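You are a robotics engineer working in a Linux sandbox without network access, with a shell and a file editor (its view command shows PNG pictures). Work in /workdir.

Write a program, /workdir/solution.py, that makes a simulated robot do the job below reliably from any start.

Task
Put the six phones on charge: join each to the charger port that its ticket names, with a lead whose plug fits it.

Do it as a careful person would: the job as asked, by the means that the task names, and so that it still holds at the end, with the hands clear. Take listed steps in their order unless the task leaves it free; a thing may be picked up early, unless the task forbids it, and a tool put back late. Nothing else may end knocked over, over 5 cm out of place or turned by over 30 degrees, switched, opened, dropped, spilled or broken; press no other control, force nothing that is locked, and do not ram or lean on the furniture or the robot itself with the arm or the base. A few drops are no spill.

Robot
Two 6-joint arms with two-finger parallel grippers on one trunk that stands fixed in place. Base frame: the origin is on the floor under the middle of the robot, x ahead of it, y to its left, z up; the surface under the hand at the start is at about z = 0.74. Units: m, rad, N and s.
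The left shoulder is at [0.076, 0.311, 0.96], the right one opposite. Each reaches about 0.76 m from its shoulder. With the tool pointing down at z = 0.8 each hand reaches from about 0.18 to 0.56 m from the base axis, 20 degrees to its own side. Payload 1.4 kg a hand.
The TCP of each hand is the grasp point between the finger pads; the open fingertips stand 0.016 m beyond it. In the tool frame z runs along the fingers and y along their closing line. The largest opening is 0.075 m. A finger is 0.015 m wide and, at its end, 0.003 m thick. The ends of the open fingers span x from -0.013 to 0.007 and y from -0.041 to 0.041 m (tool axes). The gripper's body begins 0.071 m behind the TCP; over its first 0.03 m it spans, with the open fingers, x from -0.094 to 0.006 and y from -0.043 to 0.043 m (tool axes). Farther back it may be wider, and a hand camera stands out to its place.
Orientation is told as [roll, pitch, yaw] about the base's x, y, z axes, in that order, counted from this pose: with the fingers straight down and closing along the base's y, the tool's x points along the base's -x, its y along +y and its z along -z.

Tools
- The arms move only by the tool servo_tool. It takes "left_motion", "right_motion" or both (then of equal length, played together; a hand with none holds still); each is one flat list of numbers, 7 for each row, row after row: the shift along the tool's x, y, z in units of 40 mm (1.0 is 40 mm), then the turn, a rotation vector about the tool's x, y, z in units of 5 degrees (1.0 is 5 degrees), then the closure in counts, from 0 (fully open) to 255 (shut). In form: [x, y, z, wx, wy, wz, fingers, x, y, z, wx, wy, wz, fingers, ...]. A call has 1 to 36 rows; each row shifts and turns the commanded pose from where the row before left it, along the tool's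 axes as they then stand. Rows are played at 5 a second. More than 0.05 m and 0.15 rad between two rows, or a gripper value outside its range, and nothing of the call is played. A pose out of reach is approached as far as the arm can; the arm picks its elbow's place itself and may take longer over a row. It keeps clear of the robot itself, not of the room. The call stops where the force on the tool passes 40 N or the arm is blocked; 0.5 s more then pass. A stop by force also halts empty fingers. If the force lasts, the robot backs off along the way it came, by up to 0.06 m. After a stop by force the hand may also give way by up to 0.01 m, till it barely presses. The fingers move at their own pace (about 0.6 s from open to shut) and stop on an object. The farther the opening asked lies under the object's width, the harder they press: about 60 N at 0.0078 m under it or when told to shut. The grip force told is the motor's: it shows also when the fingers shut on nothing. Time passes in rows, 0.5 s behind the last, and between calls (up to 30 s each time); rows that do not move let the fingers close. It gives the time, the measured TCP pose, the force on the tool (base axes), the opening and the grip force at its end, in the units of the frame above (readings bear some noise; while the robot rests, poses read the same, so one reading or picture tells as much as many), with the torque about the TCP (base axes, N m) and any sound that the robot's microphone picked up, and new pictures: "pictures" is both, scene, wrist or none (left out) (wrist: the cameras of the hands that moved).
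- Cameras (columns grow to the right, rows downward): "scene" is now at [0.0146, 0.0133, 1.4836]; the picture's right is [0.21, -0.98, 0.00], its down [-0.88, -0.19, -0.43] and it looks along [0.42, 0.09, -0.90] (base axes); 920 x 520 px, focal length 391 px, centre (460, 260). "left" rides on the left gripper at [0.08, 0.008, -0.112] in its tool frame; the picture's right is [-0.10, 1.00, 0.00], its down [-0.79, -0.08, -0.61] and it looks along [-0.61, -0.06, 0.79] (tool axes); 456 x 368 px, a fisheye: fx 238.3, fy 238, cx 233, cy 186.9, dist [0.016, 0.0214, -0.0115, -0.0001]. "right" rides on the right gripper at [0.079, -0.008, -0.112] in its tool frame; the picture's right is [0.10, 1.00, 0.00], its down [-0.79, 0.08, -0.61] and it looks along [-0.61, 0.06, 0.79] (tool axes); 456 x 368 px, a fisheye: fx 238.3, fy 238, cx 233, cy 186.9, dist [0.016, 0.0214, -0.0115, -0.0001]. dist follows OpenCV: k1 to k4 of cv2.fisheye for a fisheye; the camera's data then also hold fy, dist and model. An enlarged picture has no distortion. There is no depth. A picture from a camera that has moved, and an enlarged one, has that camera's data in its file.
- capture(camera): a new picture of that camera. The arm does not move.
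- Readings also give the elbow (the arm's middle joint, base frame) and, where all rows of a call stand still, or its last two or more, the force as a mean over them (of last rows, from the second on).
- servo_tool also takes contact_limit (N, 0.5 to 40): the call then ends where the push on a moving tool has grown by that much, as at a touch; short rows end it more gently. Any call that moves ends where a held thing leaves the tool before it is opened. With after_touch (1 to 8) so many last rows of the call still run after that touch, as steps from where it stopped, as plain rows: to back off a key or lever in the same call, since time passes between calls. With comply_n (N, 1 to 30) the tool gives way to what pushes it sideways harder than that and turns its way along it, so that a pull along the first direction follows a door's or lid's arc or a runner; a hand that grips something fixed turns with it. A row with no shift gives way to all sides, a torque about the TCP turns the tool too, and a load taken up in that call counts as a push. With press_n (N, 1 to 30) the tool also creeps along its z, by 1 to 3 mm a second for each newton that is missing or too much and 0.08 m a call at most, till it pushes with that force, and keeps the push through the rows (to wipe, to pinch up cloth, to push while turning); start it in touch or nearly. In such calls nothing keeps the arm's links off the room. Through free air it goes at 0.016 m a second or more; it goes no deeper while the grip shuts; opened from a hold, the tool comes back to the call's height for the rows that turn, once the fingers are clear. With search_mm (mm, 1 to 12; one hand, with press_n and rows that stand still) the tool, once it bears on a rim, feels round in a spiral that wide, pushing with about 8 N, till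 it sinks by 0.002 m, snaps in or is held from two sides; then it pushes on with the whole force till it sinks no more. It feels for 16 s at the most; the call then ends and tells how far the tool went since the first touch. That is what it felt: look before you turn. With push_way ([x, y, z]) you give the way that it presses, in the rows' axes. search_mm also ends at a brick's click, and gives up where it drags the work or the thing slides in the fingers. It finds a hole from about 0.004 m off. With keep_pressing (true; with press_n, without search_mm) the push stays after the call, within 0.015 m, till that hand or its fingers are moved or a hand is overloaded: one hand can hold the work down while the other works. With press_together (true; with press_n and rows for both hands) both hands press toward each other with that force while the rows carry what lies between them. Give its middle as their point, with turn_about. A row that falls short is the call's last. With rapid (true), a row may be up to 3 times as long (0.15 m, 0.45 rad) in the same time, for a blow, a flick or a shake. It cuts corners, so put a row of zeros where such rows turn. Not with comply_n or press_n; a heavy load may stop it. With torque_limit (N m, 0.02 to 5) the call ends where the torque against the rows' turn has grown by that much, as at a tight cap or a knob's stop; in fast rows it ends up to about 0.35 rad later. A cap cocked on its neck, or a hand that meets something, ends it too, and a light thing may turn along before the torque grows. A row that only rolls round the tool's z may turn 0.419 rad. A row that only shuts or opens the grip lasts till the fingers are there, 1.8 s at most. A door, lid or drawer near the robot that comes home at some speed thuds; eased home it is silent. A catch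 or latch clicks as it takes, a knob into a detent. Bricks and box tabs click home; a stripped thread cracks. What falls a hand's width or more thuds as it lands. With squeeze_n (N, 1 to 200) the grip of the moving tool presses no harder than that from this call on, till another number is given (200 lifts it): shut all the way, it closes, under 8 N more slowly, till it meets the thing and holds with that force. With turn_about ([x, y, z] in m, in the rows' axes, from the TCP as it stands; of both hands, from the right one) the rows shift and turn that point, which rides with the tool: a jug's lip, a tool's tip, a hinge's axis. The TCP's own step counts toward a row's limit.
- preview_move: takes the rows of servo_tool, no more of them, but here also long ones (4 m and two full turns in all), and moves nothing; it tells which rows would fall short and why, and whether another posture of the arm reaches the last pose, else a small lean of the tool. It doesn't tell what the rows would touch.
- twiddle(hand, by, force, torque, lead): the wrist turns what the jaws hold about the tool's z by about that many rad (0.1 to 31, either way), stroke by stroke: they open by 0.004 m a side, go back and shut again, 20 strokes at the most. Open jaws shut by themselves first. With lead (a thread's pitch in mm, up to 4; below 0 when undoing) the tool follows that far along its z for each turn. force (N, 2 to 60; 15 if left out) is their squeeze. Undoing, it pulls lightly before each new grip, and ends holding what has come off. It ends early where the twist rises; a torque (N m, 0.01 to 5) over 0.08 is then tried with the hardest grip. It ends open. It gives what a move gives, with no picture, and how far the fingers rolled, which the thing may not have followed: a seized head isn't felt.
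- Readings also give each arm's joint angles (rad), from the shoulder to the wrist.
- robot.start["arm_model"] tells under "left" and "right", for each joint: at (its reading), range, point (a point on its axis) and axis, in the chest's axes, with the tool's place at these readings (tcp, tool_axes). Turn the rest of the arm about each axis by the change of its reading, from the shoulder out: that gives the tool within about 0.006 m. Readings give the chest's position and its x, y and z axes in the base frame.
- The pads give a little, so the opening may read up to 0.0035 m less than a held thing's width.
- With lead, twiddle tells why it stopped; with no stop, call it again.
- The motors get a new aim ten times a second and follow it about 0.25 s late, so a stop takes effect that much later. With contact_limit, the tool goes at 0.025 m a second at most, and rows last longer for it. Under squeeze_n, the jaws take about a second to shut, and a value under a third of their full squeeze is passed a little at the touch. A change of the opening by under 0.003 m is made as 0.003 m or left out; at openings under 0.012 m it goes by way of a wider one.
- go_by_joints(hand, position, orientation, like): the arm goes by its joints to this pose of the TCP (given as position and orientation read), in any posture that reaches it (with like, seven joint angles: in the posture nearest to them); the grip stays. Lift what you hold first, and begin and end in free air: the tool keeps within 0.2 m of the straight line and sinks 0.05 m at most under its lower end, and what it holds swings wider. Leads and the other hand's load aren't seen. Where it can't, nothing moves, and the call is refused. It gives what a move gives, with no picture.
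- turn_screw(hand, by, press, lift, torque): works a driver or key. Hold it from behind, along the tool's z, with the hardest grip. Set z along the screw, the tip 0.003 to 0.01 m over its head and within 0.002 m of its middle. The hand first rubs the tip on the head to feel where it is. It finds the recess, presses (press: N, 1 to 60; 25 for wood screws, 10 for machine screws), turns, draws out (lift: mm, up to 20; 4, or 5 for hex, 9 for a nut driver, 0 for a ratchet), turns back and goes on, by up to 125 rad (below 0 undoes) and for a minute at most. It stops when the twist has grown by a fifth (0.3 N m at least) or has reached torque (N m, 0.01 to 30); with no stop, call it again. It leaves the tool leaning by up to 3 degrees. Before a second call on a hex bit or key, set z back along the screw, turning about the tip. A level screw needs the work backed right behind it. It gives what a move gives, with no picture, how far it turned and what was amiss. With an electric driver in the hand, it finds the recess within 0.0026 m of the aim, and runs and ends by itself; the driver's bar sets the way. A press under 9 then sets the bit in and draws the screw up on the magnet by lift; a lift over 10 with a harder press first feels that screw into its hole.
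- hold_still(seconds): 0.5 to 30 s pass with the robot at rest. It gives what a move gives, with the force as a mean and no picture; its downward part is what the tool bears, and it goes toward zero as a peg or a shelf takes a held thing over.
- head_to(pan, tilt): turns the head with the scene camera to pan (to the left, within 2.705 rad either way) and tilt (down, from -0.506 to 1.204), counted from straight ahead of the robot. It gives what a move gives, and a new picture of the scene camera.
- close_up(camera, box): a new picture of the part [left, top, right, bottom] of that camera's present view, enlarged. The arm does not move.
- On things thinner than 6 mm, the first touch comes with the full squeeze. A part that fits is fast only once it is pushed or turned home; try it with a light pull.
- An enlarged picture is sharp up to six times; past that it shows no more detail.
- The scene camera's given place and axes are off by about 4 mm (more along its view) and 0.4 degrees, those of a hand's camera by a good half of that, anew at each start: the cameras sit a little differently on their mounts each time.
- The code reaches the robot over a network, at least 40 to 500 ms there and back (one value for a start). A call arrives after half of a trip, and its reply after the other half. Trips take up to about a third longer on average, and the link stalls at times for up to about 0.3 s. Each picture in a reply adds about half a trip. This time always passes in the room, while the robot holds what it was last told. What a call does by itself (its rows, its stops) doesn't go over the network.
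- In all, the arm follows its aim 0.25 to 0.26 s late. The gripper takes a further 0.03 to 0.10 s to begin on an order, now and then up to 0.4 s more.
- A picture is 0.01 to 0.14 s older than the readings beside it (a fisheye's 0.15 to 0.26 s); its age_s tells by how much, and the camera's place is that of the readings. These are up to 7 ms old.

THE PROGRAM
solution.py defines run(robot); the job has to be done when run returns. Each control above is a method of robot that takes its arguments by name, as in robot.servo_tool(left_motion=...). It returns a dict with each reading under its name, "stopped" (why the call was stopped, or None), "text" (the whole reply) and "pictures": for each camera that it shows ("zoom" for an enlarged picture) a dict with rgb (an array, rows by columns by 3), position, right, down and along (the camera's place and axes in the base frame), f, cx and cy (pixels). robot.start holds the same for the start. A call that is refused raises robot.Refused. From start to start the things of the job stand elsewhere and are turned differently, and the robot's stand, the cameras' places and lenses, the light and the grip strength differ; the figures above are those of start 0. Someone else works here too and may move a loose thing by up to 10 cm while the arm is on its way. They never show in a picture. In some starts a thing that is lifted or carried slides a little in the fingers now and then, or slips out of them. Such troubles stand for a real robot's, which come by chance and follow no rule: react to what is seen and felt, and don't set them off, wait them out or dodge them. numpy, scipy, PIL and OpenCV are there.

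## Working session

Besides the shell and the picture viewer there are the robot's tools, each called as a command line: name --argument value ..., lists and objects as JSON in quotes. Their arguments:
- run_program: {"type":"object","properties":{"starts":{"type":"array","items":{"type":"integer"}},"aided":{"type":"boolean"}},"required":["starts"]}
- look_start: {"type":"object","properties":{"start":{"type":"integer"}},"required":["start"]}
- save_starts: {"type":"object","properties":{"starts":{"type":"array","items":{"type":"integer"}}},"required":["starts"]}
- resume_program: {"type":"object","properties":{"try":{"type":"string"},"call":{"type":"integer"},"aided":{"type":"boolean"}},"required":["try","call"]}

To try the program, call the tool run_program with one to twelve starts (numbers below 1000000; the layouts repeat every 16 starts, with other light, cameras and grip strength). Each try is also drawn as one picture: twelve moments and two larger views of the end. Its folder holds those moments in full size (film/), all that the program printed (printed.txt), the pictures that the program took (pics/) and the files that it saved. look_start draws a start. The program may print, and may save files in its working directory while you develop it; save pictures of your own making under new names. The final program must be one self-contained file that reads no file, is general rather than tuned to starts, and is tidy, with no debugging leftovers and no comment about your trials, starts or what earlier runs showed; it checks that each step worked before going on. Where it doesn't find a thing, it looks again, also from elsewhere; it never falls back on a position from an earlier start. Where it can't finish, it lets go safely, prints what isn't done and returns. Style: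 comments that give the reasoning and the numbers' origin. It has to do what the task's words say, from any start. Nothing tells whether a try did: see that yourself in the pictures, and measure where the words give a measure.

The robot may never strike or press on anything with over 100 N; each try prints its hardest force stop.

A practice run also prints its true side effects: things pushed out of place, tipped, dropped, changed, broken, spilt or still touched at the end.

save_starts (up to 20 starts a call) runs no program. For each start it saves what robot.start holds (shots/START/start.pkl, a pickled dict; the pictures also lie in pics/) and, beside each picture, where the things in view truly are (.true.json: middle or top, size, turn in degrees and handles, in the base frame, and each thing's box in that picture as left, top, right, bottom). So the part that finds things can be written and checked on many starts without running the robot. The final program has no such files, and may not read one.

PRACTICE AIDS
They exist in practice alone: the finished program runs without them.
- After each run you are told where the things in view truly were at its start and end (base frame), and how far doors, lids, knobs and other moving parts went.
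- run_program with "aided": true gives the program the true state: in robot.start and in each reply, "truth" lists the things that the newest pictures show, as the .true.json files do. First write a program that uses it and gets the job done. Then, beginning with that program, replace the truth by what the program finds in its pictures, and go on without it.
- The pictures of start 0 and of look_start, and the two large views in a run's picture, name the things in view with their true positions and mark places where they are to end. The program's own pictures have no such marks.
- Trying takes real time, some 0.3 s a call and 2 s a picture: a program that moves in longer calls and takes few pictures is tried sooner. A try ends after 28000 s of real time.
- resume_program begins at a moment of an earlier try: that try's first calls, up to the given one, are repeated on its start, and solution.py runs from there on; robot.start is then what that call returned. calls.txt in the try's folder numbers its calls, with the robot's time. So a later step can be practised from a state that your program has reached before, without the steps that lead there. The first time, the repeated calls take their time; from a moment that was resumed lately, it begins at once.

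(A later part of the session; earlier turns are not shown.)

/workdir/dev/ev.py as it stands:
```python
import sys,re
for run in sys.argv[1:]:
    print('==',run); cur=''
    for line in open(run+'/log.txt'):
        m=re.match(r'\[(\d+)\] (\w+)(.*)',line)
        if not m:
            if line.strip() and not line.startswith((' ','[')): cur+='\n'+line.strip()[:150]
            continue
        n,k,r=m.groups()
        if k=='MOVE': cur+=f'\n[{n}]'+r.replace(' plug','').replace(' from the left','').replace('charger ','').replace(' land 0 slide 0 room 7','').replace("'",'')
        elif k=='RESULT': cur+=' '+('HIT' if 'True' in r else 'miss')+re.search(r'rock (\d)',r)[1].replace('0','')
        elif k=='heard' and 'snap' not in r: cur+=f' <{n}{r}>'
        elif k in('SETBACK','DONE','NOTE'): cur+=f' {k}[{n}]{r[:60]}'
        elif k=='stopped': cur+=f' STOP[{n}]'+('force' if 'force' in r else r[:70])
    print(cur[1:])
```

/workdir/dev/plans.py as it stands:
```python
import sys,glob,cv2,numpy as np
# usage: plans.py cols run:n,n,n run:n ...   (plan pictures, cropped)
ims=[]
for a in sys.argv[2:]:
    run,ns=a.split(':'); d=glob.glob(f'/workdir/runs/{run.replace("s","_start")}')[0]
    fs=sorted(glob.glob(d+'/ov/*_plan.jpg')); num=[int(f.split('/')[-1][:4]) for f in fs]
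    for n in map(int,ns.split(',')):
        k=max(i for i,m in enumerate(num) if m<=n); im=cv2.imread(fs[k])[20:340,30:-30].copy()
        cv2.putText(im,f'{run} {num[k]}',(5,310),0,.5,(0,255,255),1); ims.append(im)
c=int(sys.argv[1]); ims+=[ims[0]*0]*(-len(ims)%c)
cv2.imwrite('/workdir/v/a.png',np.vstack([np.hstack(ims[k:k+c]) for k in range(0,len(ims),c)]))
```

```bash
cd /workdir && python3 dev/ev.py runs/035_start39 | cut -c1-200 | tail -24;  python3 dev/plans.py 2 035s39:47,368,480,496,618,1012 >/dev/null
```

```text
[350] brown pin [-115. -102.] 159 phone 6 [l, r] q0.98 land 0 slide 20 room 2 REVERSED  NOTE[357] propped 17.2 SETBACK[359] the fingers closed on something else than the brown pin plu
[367] brown wide [-194. -115.] -157 port 3 [l, r] q0.60 land -9 slide 38 room 2 REVERSED  SETBACK[371] the brown wide plug is not where it was seen
[378] brown pin [ -66. -136.] -36 phone 6 [l, r] q0.86 land -3 slide 0 room -2   SETBACK[390] the fingers closed on something else than the brown pin plu
[398] brown wide [ -67. -116.] -17 port 3 [l, r] q1.15 land 6 slide 0 room -1   SETBACK[410] the fingers closed on something else than the brown wide pl
[418] brown pin [ -60. -130.] -28 phone 6 [r] q0.99 land 21 slide 0 room 2   SETBACK[435] the brown pin plug sits badly in the fingers
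[446] brown wide [-37. -95.] 51 port 3 [r] q1.45 land 0 slide 21 room 7   HIT
[480] pink wide [-95. 128.] 17 port 6 [l, r] q1.49 land 0 slide 23 room 1   NOTE[480] tow left [-169.  103.] [-77. -33.] NOTE[487] tow grip 4.3 <492 pop> NOTE[496] lost charger port 4 black wide plug
[496] black wide [-129.   81.] -78 port 4 [l] q0.81 land 15 slide 0 room 7   NOTE[505] propped 3.8 SETBACK[521] out of reach
[532] black wide [-99. -23.] -33 port 4 [l, r] q0.97 land -42 slide 60 room 7   HIT5
[577] pink small [-89. 175.] 40 phone 3 [l] q1.46 land -6 slide 16 room 7   HIT
[618] pink wide [-122.  127.] 5 port 6 [l, r] q1.30 land 12 slide 15 room 4   <634 pop> STOP[642]: stopped in row 8 (left hand): the arm was blocked; the commanded pos miss HIT NOTE[668] lost phone 3 
[668] yellow wide reseat port 5 [right] miss3
[687] pink small [-44. -61.] -53 phone 3 [l, r] q0.87 land 0 slide 16 room -14  HOLD5 NOTE[687] tow right [-136.    1.] [-20. -48.] NOTE[694] tow grip 2.9
[703] yellow wide reseat port 5 [right] miss3
[722] pink small [-50. -59.] 131 phone 3 [r] q0.73 land 0 slide 24 room -19  HOLD5 SETBACK[722] neither the pink small plug nor its cord can be reached
[726] pink small [-24. -84.] -47 phone 3 [l, r] q0.68 land 0 slide 0 room -24  HOLD5 NOTE[726] tow right [-138.  -36.] [-72.  34.] STOP[733]: stopped in row 2 (right hand): the held thing left the too
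[742] pink small [-33. -77.] -53 phone 3 [l, r] q0.74 land 0 slide 0 room -21  HOLD5 NOTE[742] tow right [-152.  -23.] [-32.  41.] NOTE[749] tow grip 2.9
[758] brown pin [ -88. -203.] -60 phone 6 [r] q0.71 land 0 slide 37 room -2   NOTE[765] propped 7.8 STOP[790]: stopped in row 11 (right hand): the arm was blocked; the commanded p STOP[791]: stopped i
[867] pink small [-13.  20.] 70 phone 3 [r] q0.77 land 0 slide 0 room -27  HOLD5 NOTE[867] tow right [-139.  -20.] [-92.   6.] NOTE[874] tow grip 2.9
[883] brown pin [-122. -320.] -43 phone 6 [r] q1.45 land -27 slide 39 room 7   NOTE[883] tow right [-140. -299.] [-36.  84.] NOTE[890] tow grip 2.9
[899] brown pin [-174. -251.] -80 phone 6 [r] q1.48   HIT
[940] pink small [-15.  15.] 49 phone 3 [l, r] q0.66 land 0 slide 0 room -28  HOLD5 NOTE[940] tow right [-130.  -20.] [-52.  37.] STOP[947]: stopped in row 2 (right hand): the held thing left the tool
[956] pink small [-46. -10.] 45 phone 3 [l, r] q0.83 land 0 slide 29 room -2  HOLD5 NOTE[956] tow right [-109.  -57.] [-63.  10.] NOTE[963] tow grip 2.9
[972] pink small [-73. -47.] 20 phone 3 [l, r] q1.08 land -24 slide 40 room 7   HIT DONE[1012] 12
```

```bash
cd /workdir && cat dev/plans.py; for d in runs/029_* runs/032_start{14,28} runs/033_* runs/035_*; do n=$(python3 dev/ev.py $d | grep -E 'tow ' | head -1 | sed 's/^\[\([0-9]*\)\].*/\1/'); [ -n "$n" ] && echo -n "$(basename $d | sed 's/_start/s/'):$n "; done > /tmp/tows.txt; cat /tmp/tows.txt; python3 dev/plans.py 3 $(cat /tmp/tows.txt) > /dev/null; python3 -c "
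import cv2;a=cv2.imread('v/a.png');print(a.shape);cv2.imwrite('v/a.png',cv2.resize(a,None,fx=.72,fy=.72,interpolation=cv2.INTER_AREA))"
```

```text
import sys,glob,cv2,numpy as np
# usage: plans.py cols run:n,n,n run:n ...   (plan pictures, cropped)
ims=[]
for a in sys.argv[2:]:
    run,ns=a.split(':'); d=glob.glob(f'/workdir/runs/{run.replace("s","_start")}')[0]
    fs=sorted(glob.glob(d+'/ov/*_plan.jpg')); num=[int(f.split('/')[-1][:4]) for f in fs]
    for n in map(int,ns.split(',')):
        k=max(i for i,m in enumerate(num) if m<=n); im=cv2.imread(fs[k])[20:340,30:-30].copy()
        cv2.putText(im,f'{run} {num[k]}',(5,310),0,.5,(0,255,255),1); ims.append(im)
c=int(sys.argv[1]); ims+=[ims[0]*0]*(-len(ims)%c)
cv2.imwrite('/workdir/v/a.png',np.vstack([np.hstack(ims[k:k+c]) for k in range(0,len(ims),c)]))
029s1:516 029s11:617 029s5:124 029s9:277 032s14:312 032s28:313 033s14:446 033s15:338 033s19:160 033s25:409 035s33:412 035s35:321 035s37:120 035s39:480 035s41:260 035s42:313 035s43:454 035s44:313 035s46:400 035s47:117 (2240, 2580, 3)
```

View /workdir/v/a.png

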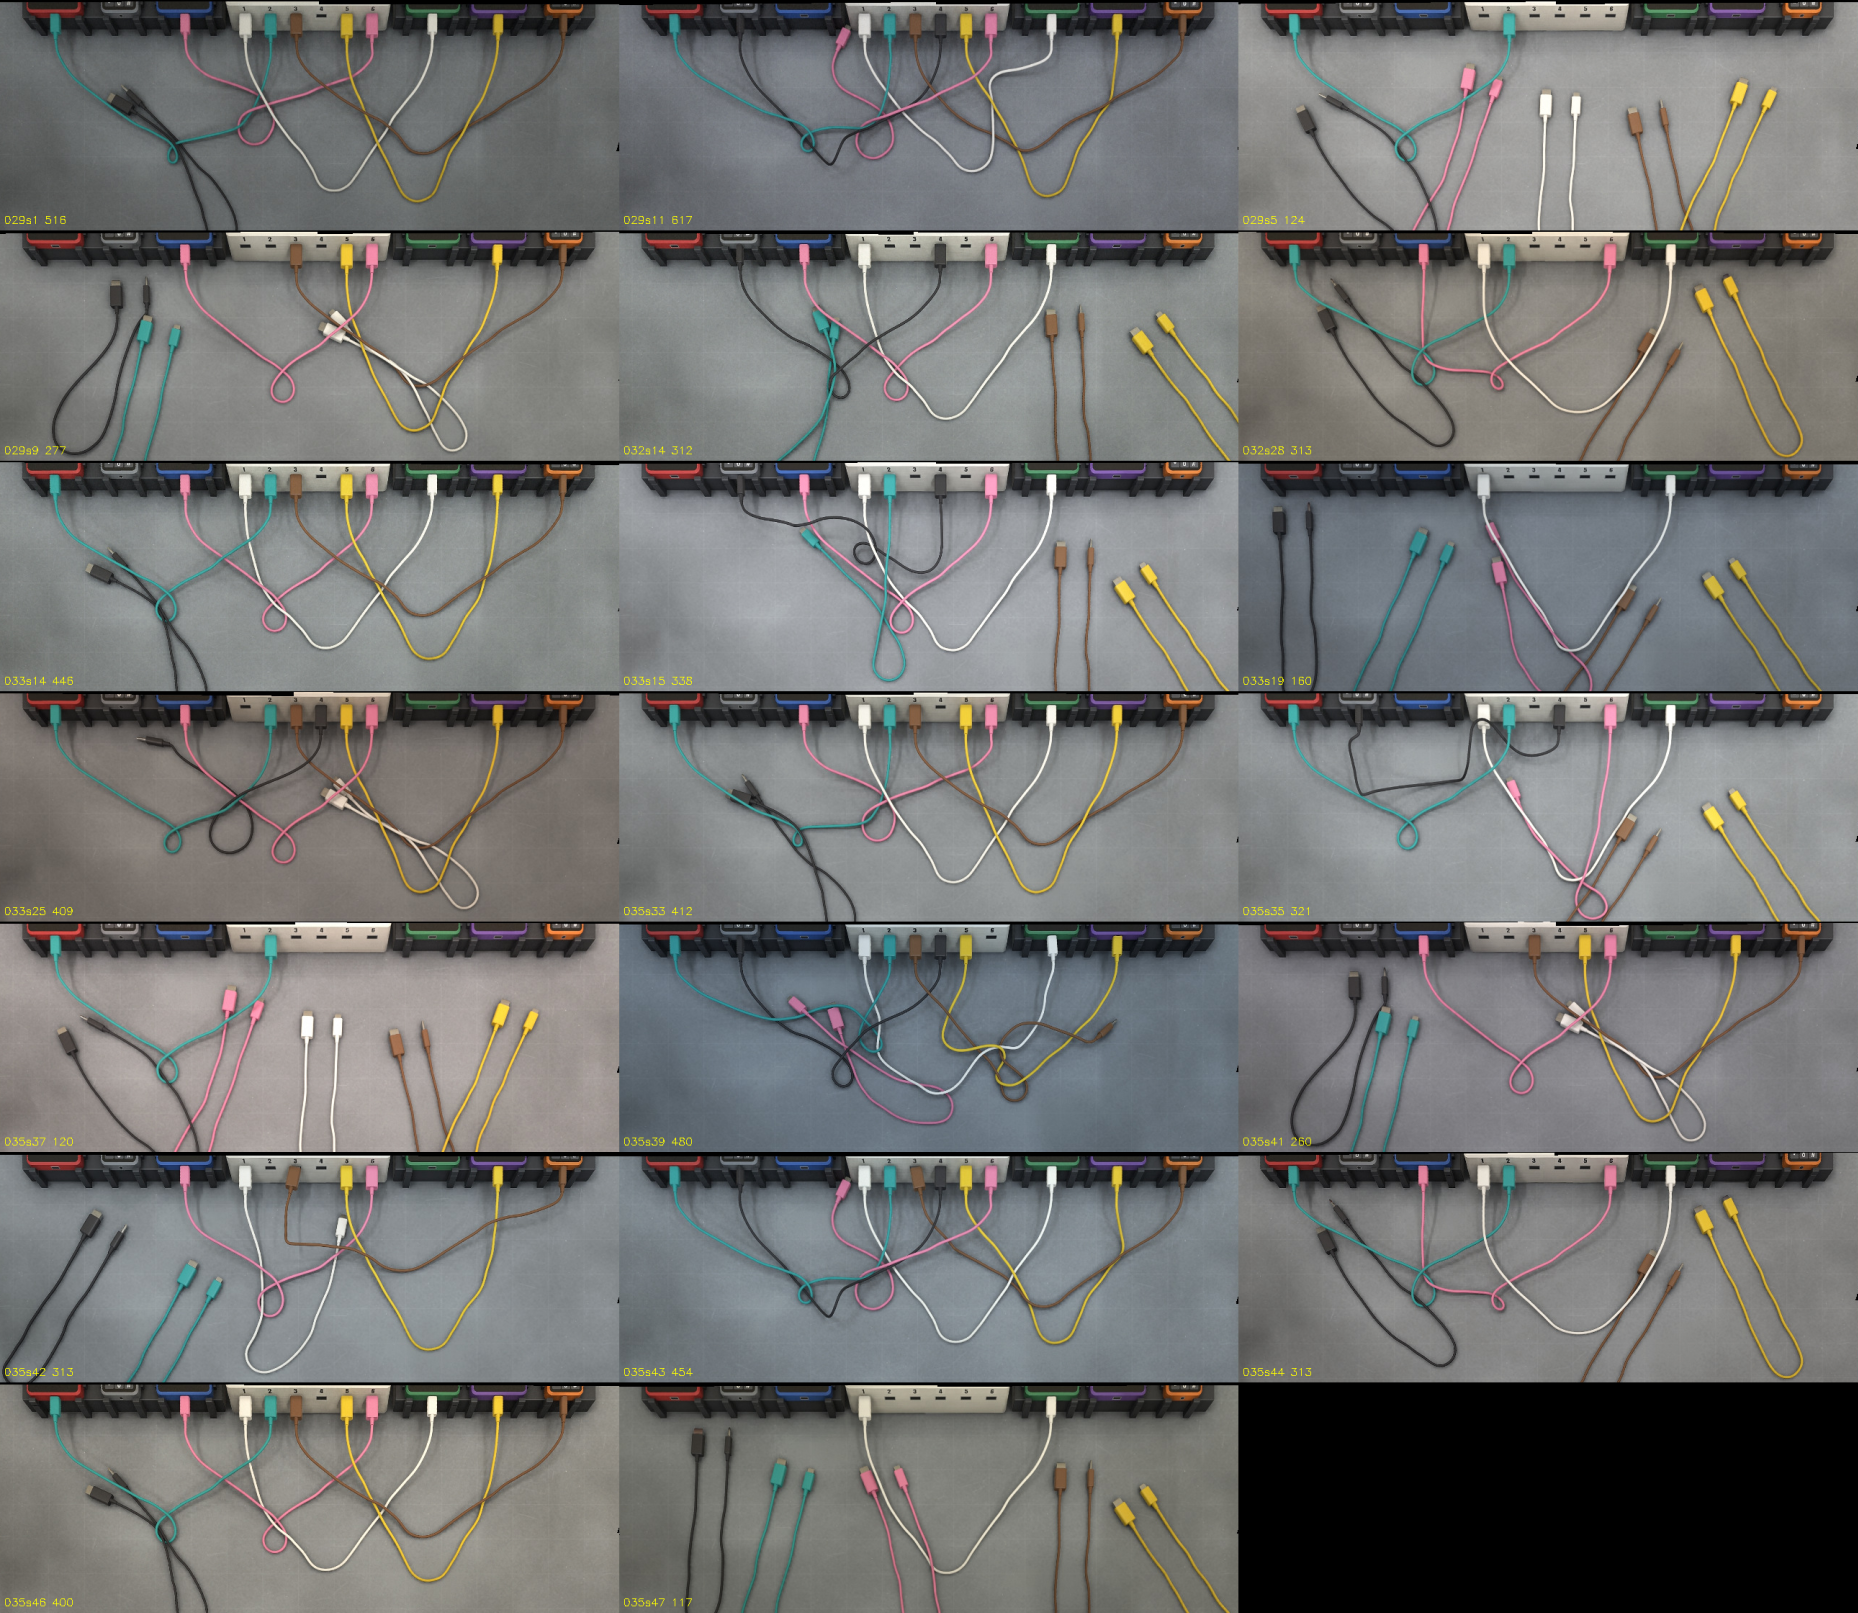

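```bash
cd /workdir && cat dev/rec.py dev/hyb.py dev/dbg.py | head -120; cat src/e_arm.py
```

```text
"""Recorder / replayer of robot calls (development only)."""
import pickle, cv2, numpy as np
def pack(r):
    r=dict(r); ps={}
    for k,p in (r.get('pictures') or {}).items():
        p=dict(p); p['rgb']=cv2.imencode('.png',np.ascontiguousarray(p['rgb']),[cv2.IMWRITE_PNG_COMPRESSION,1])[1].tobytes(); ps[k]=p
    r['pictures']=ps; return r
def unpack(r):
    r=dict(r); ps={}
    for k,p in r['pictures'].items():
        p=dict(p); p['rgb']=cv2.imdecode(np.frombuffer(p['rgb'],np.uint8),1); ps[k]=p
    r['pictures']=ps; return r
class Rec:
    def __init__(s,robot):
        s.robot=robot; s.start=robot.start; s.Refused=robot.Refused; s.f=open('rec.pkl','wb'); s.n=0; s.last=robot.start
        pickle.dump(('start',{},pack(robot.start)),s.f)
    def __getattr__(s,name):
        def call(**kw):
            r=getattr(s.robot,name)(**kw); s.n+=1; s.last=r
            pickle.dump((name,kw,pack(r)),s.f); s.f.flush(); return r
        return call
def load(run):
    out=[]
    with open(run+'/rec.pkl','rb') as f:
        while True:
            try: out.append(pickle.load(f))
            except EOFError: return out
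class Replay:
    class Refused(Exception): pass
    def __init__(s,run): s.log=load(run); s.start=unpack(s.log[0][2]); s.n=0; s.last=s.start
    def __getattr__(s,name):
        def call(**kw):
            s.n+=1
            if s.n>=len(s.log): raise SystemExit('end of record')
            if s.log[s.n][0]!=name: raise SystemExit(f'diverged at {s.n}: {name} vs {s.log[s.n][0]}')
            s.last=unpack(s.log[s.n][2]); return s.last
        return call
import rec
class Hybrid:
    """Replays a record up to call N, then goes live."""
    def __init__(s,run,N,robot):
        s.R=rec.Replay(run); s.N=N; s.live=rec.Rec(robot); s.start=s.R.start; s.Refused=robot.Refused; s.n=0; s.last=s.start
    def __getattr__(s,name):
        def call(**kw):
            s.n+=1
            s.last=getattr(s.R if s.n<=s.N else s.live,name)(**kw); return s.last
        return call
"""Overlays and logs (development only)."""
import sol, cv2, numpy as np, os
from sol import *
np.set_printoptions(precision=2,suppress=True,linewidth=200)
state=dict(robot=None,dir='ov',save=True,verbose=True)
def n(): return getattr(state['robot'],'n',0)
def dbg(*a): print(f'[{n()}]',*a,file=state.get('log'),flush=True)
def save(tag,im,flip):
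    if not state['save']: return
    os.makedirs(state['dir'],exist_ok=True)
    im=im.clip(0,255).astype(np.uint8)
    if flip: im=im[::-1,::-1]
    k=0
    while os.path.exists(f"{state['dir']}/{n():04d}{'abcdefghijklmnopqrstuvwxyz'[k%26]*(1+k//26)}_{tag}.jpg"): k+=1
    cv2.imwrite(f"{state['dir']}/{n():04d}{'abcdefghijklmnopqrstuvwxyz'[k%26]*(1+k//26)}_{tag}.jpg",im[...,::-1],[cv2.IMWRITE_JPEG_QUALITY,93,cv2.IMWRITE_JPEG_SAMPLING_FACTOR,cv2.IMWRITE_JPEG_SAMPLING_FACTOR_444])
def dots(im,uv,col,r=1.0):
    for u,v in uv:
        if abs(u)<5000 and abs(v)<5000: cv2.circle(im,(int(round(u*8)),int(round(v*8))),int(r*8),col,-1,cv2.LINE_AA,3)
def show(tag,*a):
    if tag=='locate':
        arm,view,station,hidden,before,doubt,count,share=a
        tp=arm.pose[:3,3]; d=view.pose@inverse(before); S=np.c_[np.eye(3),np.cross(tp,np.eye(3))]
        if state['verbose']: dbg('locate',arm.side,'at',tp.round(0),'n',count,'share %.2f'%share,'d',carry(d,tp)-tp,as_six(d)[3:]/DEG,'sig',np.sqrt(np.diag(S@doubt@S.T)))
        im=view.rgb.clip(0,255).astype(np.uint8); m=view.cover(arm.fingers()+list(hidden))
        cv2.drawContours(im,cv2.findContours(m,cv2.RETR_LIST,cv2.CHAIN_APPROX_NONE)[0],-1,(0,200,255),1)
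        dots(im,view.project(station.edges()[:,:3]),(255,0,255)); save('loc',im,True)
    elif tag=='plug':
        view,pose,pts,agree=a
        if view.size[0]>500 and not state.get('scene'): return
        im=view.rgb.clip(0,255).astype(np.uint8); uv=view.project(carry(pose,pts))
        if len(pts): dots(im,uv[agree],(0,255,0),.7); dots(im,uv[~agree],(255,0,0),.7)
        save('plug',im,view.size[0]<500)
    elif tag in('held','seen'):
        view,pose,plug=a; im=view.rgb.clip(0,255).astype(np.uint8)
        for solid in (plug.shape.body,plug.shape.metal): dots(im,view.project(carry(pose,silhouette(view,inverse(view.pose)@pose,solid)[0][::2])),(0,255,0),.7)
        dots(im,view.project(carry(pose,plug.shape.creases[:16:2,:3])),(255,255,0),.7); save(tag,im,True)
    elif tag=='image': save(a[0],a[1],False)
def install(robot,**kw):
    state.update(robot=robot,**kw); sol.DBG=dbg; sol.SHOW=show


# ---------------------------------------------------------------- the arms

JOINTS = [0, 1, 3, 4, 5, 6]  # the third entry of the readings is no joint
FINGERS_DOWN = np.diag([-1.0, 1, -1])
# How far friction and sag leave each joint behind its command, going up and going down (rad).
LAG_UP = np.array([0.0065, 0.019, 0.011, 0.017, 0.012, 0.009])
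LAG_DOWN = np.array([0.005, 0.027, 0.014, 0.014, 0.012, 0.008])
STIFFNESS = 1000 * np.array([80, 80, 80, 10, 10, 10.0])  # of the joints' servos, measured (N mm/rad)
FULL_OPENING = 75.0
FINGERTIP = np.array([5.8, 0, 16.0])  # the fingers end at their rear edge (tool frame)
# A finger is a wedge with a flat back at x = 6.5: its front edge and its thickness at four levels of z.
FINGER = np.array([(1, 3.6, 16), (-22, 8.5, -3), (-30, 13, -14), (-85, 45, -70)])
# What sets the true hand off the read one: the joints' zeros and scales, their play, the arm's foot
# and the camera's mount. The spreads add up to the millimetres and degrees that the task states.
ZERO, SCALE, PLAY, FOOT, MOUNT = (slice(k, k + 6) for k in range(0, 30, 6))
ERROR_SPREAD = np.r_[np.array([0.6, 0.9, 0.9, 2.2, 2.0, 3.0]) * DEG, [0.015] * 6, [0.002] * 3, [0.003] * 3,
                     [7.0] * 3, [1.0 * DEG] * 3, [2.3] * 3, [0.25 * DEG] * 3]
MIDDLE_POSTURE = np.array([0, 0.9, 1.6, 0.5, 1.57, 0])


def hand_pose(point, yaw, tilt):
    """A tool pose with the fingers tilted forward from straight down, then turned about the vertical."""
    return rigid(point) @ turned(Z, yaw) @ turned(Y, -tilt) @ rigid(turn=FINGERS_DOWN)


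def clearance(tool, opening, points):
    """How far points stay outside the two fingers and the gap between them."""
    x, y, z = carry(inverse(tool), points).T
    front, thick = (np.interp(-z, -FINGER[:, 2], FINGER[:, k]) for k in (0, 1))
    return np.max([front - x, x - 6.5, np.abs(y) - opening / 2 - thick, z - 16], axis=0).min(initial=np.inf)


class Chain:
    """An arm's kinematics in the base frame, as its readings have them."""

    def __init__(self, start, side):
        model = start["arm_model"][side]
        chest = rigid(1000 * np.array(start["chest position"]),
                      Rotation.from_matrix(np.transpose(start["chest axes"])).as_matrix())
        axes = np.array(model["axis"])[JOINTS] @ chest[:3, :3].T
        self.axes = axes / np.linalg.norm(axes, axis=1, keepdims=True)
        self.points = carry(chest, 1000 * np.array(model["point"])[JOINTS])
        self.rest = np.array(model["at"])[JOINTS]
        self.limits = np.array(model["range"])[JOINTS]
        self.tool = chest @ rigid(1000 * np.array(model["tcp"]),
                                  Rotation.from_matrix(np.transpose(model["tool_axes"])).as_matrix())

    def forward(self, joints):
        """The tool's pose and its Jacobian."""
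        pose, axes, points = np.eye(4), [], []
        turns = Rotation.from_rotvec(self.axes * (joints - self.rest)[:, None]).as_matrix()
        for axis, point, turn in zip(self.axes, self.points, turns):
            axes.append(pose[:3, :3] @ axis)
            points.append(carry(pose, point))
            pose = pose @ rigid(point - turn @ point, turn)
        pose = pose @ self.tool
        return pose, np.vstack([np.cross(axes, pose[:3, 3] - np.array(points)).T, np.transpose(axes)])

    def solve(self, goal, joints):
        """The joints nearest to the given ones that put the tool at the goal, or None."""
        for _ in range(25):
            pose, jacobian = self.forward(joints)
            error = np.r_[goal[:3, 3] - pose[:3, 3], as_six(goal @ inverse(pose))[3:]]
            step = np.linalg.lstsq(jacobian, error, rcond=None)[0]
            if np.abs(step).max() < 1e-6:
                return joints
            joints = np.clip(joints + step * min(1, 0.4 / np.abs(step).max()), *self.limits.T)
        return None


class Arm:
    """One arm, moved in the station frame. A Kalman filter learns from every picture of the station
    how the true hand differs from the read one; moves lead the goal by the joints' known lag."""

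    def __init__(self, robot, side):
        self.robot, self.side = robot, side
        self.sign = 1 if side == "left" else -1
        self.chain = Chain(robot.start, side)
        self.foot = np.eye(4)  # the base frame in the station frame
        self.forget()
        self.joints = self.chain.rest
        self.heard = Counter()
        self.read(robot.start)
        self.command = self.reading
        self.closure = 0.0
        self.lens = robot.start["pictures"][side]
        self.mount = inverse(self.reading) @ camera_pose(self.lens)

    def forget(self):
        self.errors, self.doubt = np.zeros(30), np.diag(ERROR_SPREAD ** 2)

    def read(self, reply):
        turn = Rotation.from_euler("xyz", reply[self.side + "_orientation"]).as_matrix() @ FINGERS_DOWN
        self.opening = 1000 * reply[self.side + "_grip_width"]
        self.heard.update(sound for sound in ("snap", "pop") if sound in str(reply.get("heard")))
        if reply.get("heard"): DBG('heard', reply["heard"])
        self.follow(rigid(1000 * np.array(reply[self.side + "_position"]), turn),
                    np.array(reply[self.side + "_joint angles"])[JOINTS])

    def follow(self, reading, roughly):
        self.reading = reading
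        joints = self.chain.solve(reading, roughly)  # the pose is told more finely than the angles
        joints = roughly if joints is None else joints
        # What a picture showed of a joint's play fades as that joint moves on.
        fade = np.ones(30)
        fade[PLAY] = np.exp(-np.abs(joints - self.joints) / 0.015)
        self.errors = self.errors * fade
        self.doubt = self.doubt * np.outer(fade, fade) + np.diag((1 - fade ** 2) * ERROR_SPREAD ** 2)
        self.joints = joints

    def base(self, errors):
        shoulder = self.chain.points[0]
        return self.foot @ rigid(shoulder) @ motion(errors[FOOT]) @ rigid(-shoulder)

    def true_pose(self, errors):
        joints = self.joints + errors[ZERO] + errors[PLAY] + errors[SCALE] * (self.joints - MIDDLE_POSTURE)
        return self.base(errors) @ self.chain.forward(joints)[0]

    @property
    def pose(self):
        return self.true_pose(self.errors)

    def joints_for(self, goal, near=None):
        """The readings at which the true tool is at a goal, or None if it is out of reach."""
        errors = self.errors
        joints = self.chain.solve(inverse(self.base(errors)) @ goal, MIDDLE_POSTURE if near is None else near)
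        if joints is None:
            return None
        return (joints - errors[ZERO] - errors[PLAY] + errors[SCALE] * MIDDLE_POSTURE) / (1 + errors[SCALE])

    def reaches(self, goal, bend=0.5):
        """Whether the goal leaves every joint room to correct and to push, and the elbow bent by so much."""
        joints = self.joints_for(goal)
        return joints is not None and joints[2] > bend and np.abs(joints - self.chain.limits.T).min() > 0.12

    def play(self, commands, hold=1):
        """Run through commanded poses (base frame). Returns whether no stop ended it."""
        rows = []
        for command in commands:
            six = as_six(inverse(self.command) @ command)
            count = int(max(np.linalg.norm(six[:3]) / 48, np.linalg.norm(six[3:]) / 0.145)) + 1  # a row's limits
            for k in range(count, 0, -1):
                following = between(self.command, command, 1 / k)
                six = as_six(inverse(self.command) @ following)
                rows.append([*(six[:3] / 40), *(six[3:] / (5 * DEG)), self.closure])
                self.command = following
        rows += [[0] * 6 + [self.closure]] * hold
        for k in range(0, len(rows), 36):
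            motion_rows = np.ravel(rows[k:k + 36]).astype(float).tolist()
            reply = self.robot.servo_tool(**{self.side + "_motion": motion_rows})
            self.read(reply)
            if reply["stopped"]:
                DBG('stopped:', reply["stopped"])
                self.command = self.reading  # a stop drops what was commanded
                return False
        return True

    def lead(self, joints, travel):
        """The joint commands that leave the arm at `joints` after this travel."""
        way = np.clip(travel / 0.003, -1, 1)
        return joints + (LAG_UP - LAG_DOWN) / 2 + way * (LAG_UP + LAG_DOWN) / 2

    def move(self, *goals, speed=30.0, hold=3):
        """Take the true tool through the goals along straight lines, at about so many mm a row.
        It slows down towards the end, as the links ring after a sudden stop."""
        commands, pose, joints = [], self.pose, self.joints
        for goal in goals:
            six = as_six(inverse(pose) @ goal)
            count = int(max(np.linalg.norm(six[:3]) / speed, np.linalg.norm(six[3:]) / 0.11)) + 1
            parts = np.arange(1, count + 1) / count
            if goal is goals[-1]:
                parts = np.r_[parts[:-1], 1 - np.array([0.5, 0.2, 0.05, 0]) / count]
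            for part, share in zip(parts, np.diff(parts, prepend=0)):
                following = self.joints_for(between(pose, goal, part), joints)
                if following is None:
                    raise Setback("out of reach")
                commands.append(self.chain.forward(self.lead(following, (following - joints) / share))[0])
                joints = following
            pose = goal
        if not self.play(commands, hold):
            raise Setback("the arm was stopped")

    def press(self, goals, point, forces, towards=None, hold=0):
        """Lean on something at a point of the tool with one force after the other, at one goal or at one
        for each. Each joint is commanded past the goal by what its soft servo needs for its share of the
        force, and by its lag on the way from the present pose to the goal, or on to another pose."""
        commands = []
        for goal, force in zip(np.broadcast_to(goals, (len(forces), 4, 4)), forces):
            joints, aim = (self.joints_for(pose, self.joints) for pose in (goal, goal if towards is None else towards))
            if joints is None or aim is None:
                raise Setback("out of reach")
            pose, jacobian = self.chain.forward(joints)
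            load = force @ self.foot[:3, :3]
            torques = np.r_[load, np.cross(pose[:3, :3] @ point, load)] @ jacobian
            commands.append(self.chain.forward(self.lead(joints, aim - self.joints) + torques / STIFFNESS)[0])
        return self.play(commands, hold)

    def grip(self, opening):
        self.closure = float(np.clip(255 * (1 - opening / FULL_OPENING), 0, 255))
        self.play([], hold=2)

    def jump(self, pose):
        """Go to a pose in free air (base frame). Unlike rows, this sets the command outright."""
        angles = Rotation.from_matrix(pose[:3, :3] @ FINGERS_DOWN).as_euler("xyz")
        joints = self.chain.solve(pose, MIDDLE_POSTURE)
        joints = self.joints if joints is None else joints
        try:
            reply = self.robot.go_by_joints(hand=self.side, position=(pose[:3, 3] / 1000).tolist(),
                                            orientation=angles.tolist(), like=np.insert(joints, 2, 0).tolist())
        except self.robot.Refused:
            DBG('NOTE refused')
            self.play([pose], hold=2)
            return
        self.read(reply)
        if reply["stopped"]: DBG('stopped:', reply["stopped"])
        self.command = self.reading if reply["stopped"] else pose

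    def park(self):
        """High and to the side, where the head camera sees past the arm."""
        self.jump(hand_pose((250, 500 * self.sign, 1000), 0, 0))

    def camera(self, errors):
        return self.true_pose(errors) @ self.mount @ motion(errors[MOUNT])

    def look(self, point, width):
        """An enlarged picture from the hand's camera that is about so many mm wide at a point."""
        seen = carry(inverse(self.camera(self.errors)), point)
        lens, size = self.lens, np.array(self.lens["rgb"].shape[1::-1])
        angle = np.arctan2(np.linalg.norm(seen[:2]), seen[2])
        radius = lens["f"] * angle * (1 + np.dot(lens["dist"], angle ** np.arange(2, 10, 2)))
        middle = (lens["cx"], lens["cy"]) + radius * seen[:2] / np.linalg.norm(seen[:2])
        half = np.clip(lens["f"] * np.arctan(width / 2 / np.linalg.norm(seen)), size[0] / 12, size[1] / 2)
        middle = np.clip(middle, half, size - half)
        reply = self.robot.close_up(camera=self.side, box=[int(v) for v in np.r_[middle - half, middle + half]])
        view = View(reply["pictures"]["zoom"])
        self.follow(view.told @ inverse(self.mount), self.joints)
        view.pose = self.camera(self.errors)
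        return view

    def fingers(self, spare=0.5):
        """Convex solids that hold the two fingers, with so many mm to spare (station frame)."""
        pose, solids = self.pose, []
        for sign in (1, -1):
            levels = [corners((front, 6.5), sign * (self.opening / 2 + np.array([0.5 - spare, thick + spare])), [z])
                      for front, thick, z in FINGER + np.outer((1, 0, 0, 0), Z * spare)]
            solids += [carry(pose, np.vstack(levels[k:k + 2])) for k in range(3)]
        return solids

    def locate(self, view, station, hidden=(), least=25, least_share=0.55):
        """Correct the arm's model by the station's edges in a picture just taken, if enough of them fit."""
        before = self.camera(self.errors)
        slopes = np.transpose([as_six(self.camera(self.errors + step) @ inverse(before)) / 1e-5
                               for step in 1e-5 * np.eye(30)])
        doubt = slopes @ self.doubt @ slopes.T
        spare = 0.5 if self.doubt[MOUNT, MOUNT][0, 0] < 1 else 4  # wider till the camera's mount is known
        left, count, share = station.locate(view, doubt, self.fingers(spare) + list(hidden))
        good = count >= least and share > least_share
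        if good:
            gain = self.doubt @ slopes.T @ np.linalg.inv(doubt)
            for _ in range(3):  # the first corrections are too large to be linear
                self.errors = self.errors + gain @ as_six(view.pose @ inverse(self.camera(self.errors)))
            self.doubt = self.doubt - gain @ (doubt - left) @ gain.T
        view.pose = self.camera(self.errors)
        SHOW('locate', self, view, station, hidden, before, doubt, count, share)
        return good

    def find_fingertips(self, view):
        """Correct the camera's mount by where the dark fingertips end before a light ground."""
        misses, slopes = [], []
        for sign in (1, -1):
            tip = FINGERTIP + Y * sign * (self.opening / 2 + 2.15)
            down = np.cross(Y, tip - self.mount[:3, 3])
            down /= np.linalg.norm(down)
            grid = lattice(np.arange(-14, 9, 0.1), np.arange(-11, 11, 0.1), 0)
            points = tip + grid[..., :1] * down + grid[..., 1:2] * Y
            grey = flatten([view], carry(self.pose, points)).mean(2)
            dark = cv2.morphologyEx((grey < np.percentile(grey, [3, 70]).mean()).astype(np.uint8),
                                    cv2.MORPH_OPEN, np.ones((12, 12)))
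            labels, _ = ndimage.label(dark)
            if not labels[0].any():
                return False
            rows, columns = np.nonzero(labels == np.bincount(labels[0])[1:].argmax() + 1)
            end = columns[rows > rows.max() - 10]
            SHOW('image', 'tip', np.dstack([grey] * 3) + 40 * (labels > 0)[..., None] * X)
            if rows.max() > len(grey) - 10 or not 20 < np.ptp(end) < 60:  # the end is 3 mm thick
                return False
            found = points[rows.max(), int(end.mean())]
            for way in (down, Y):
                across = np.cross(np.cross(tip - self.mount[:3, 3], way), tip - self.mount[:3, 3])
                across /= np.linalg.norm(across)
                misses.append(across @ (tip - found))
                lever, across = carry(inverse(self.mount), tip), across @ self.mount[:3, :3]
                slopes.append(np.r_[np.zeros(MOUNT.start), across, np.cross(lever, across)])
        slopes = np.array(slopes)
        gain = self.doubt @ slopes.T @ np.linalg.inv(slopes @ self.doubt @ slopes.T + 0.15 ** 2 * np.eye(4))
        self.errors, self.doubt = self.errors + gain @ misses, self.doubt - gain @ slopes @ self.doubt
        DBG('tips', self.side, np.array(misses), 'mount', self.errors[MOUNT][:3], self.errors[MOUNT][3:] / DEG)
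        return True
```

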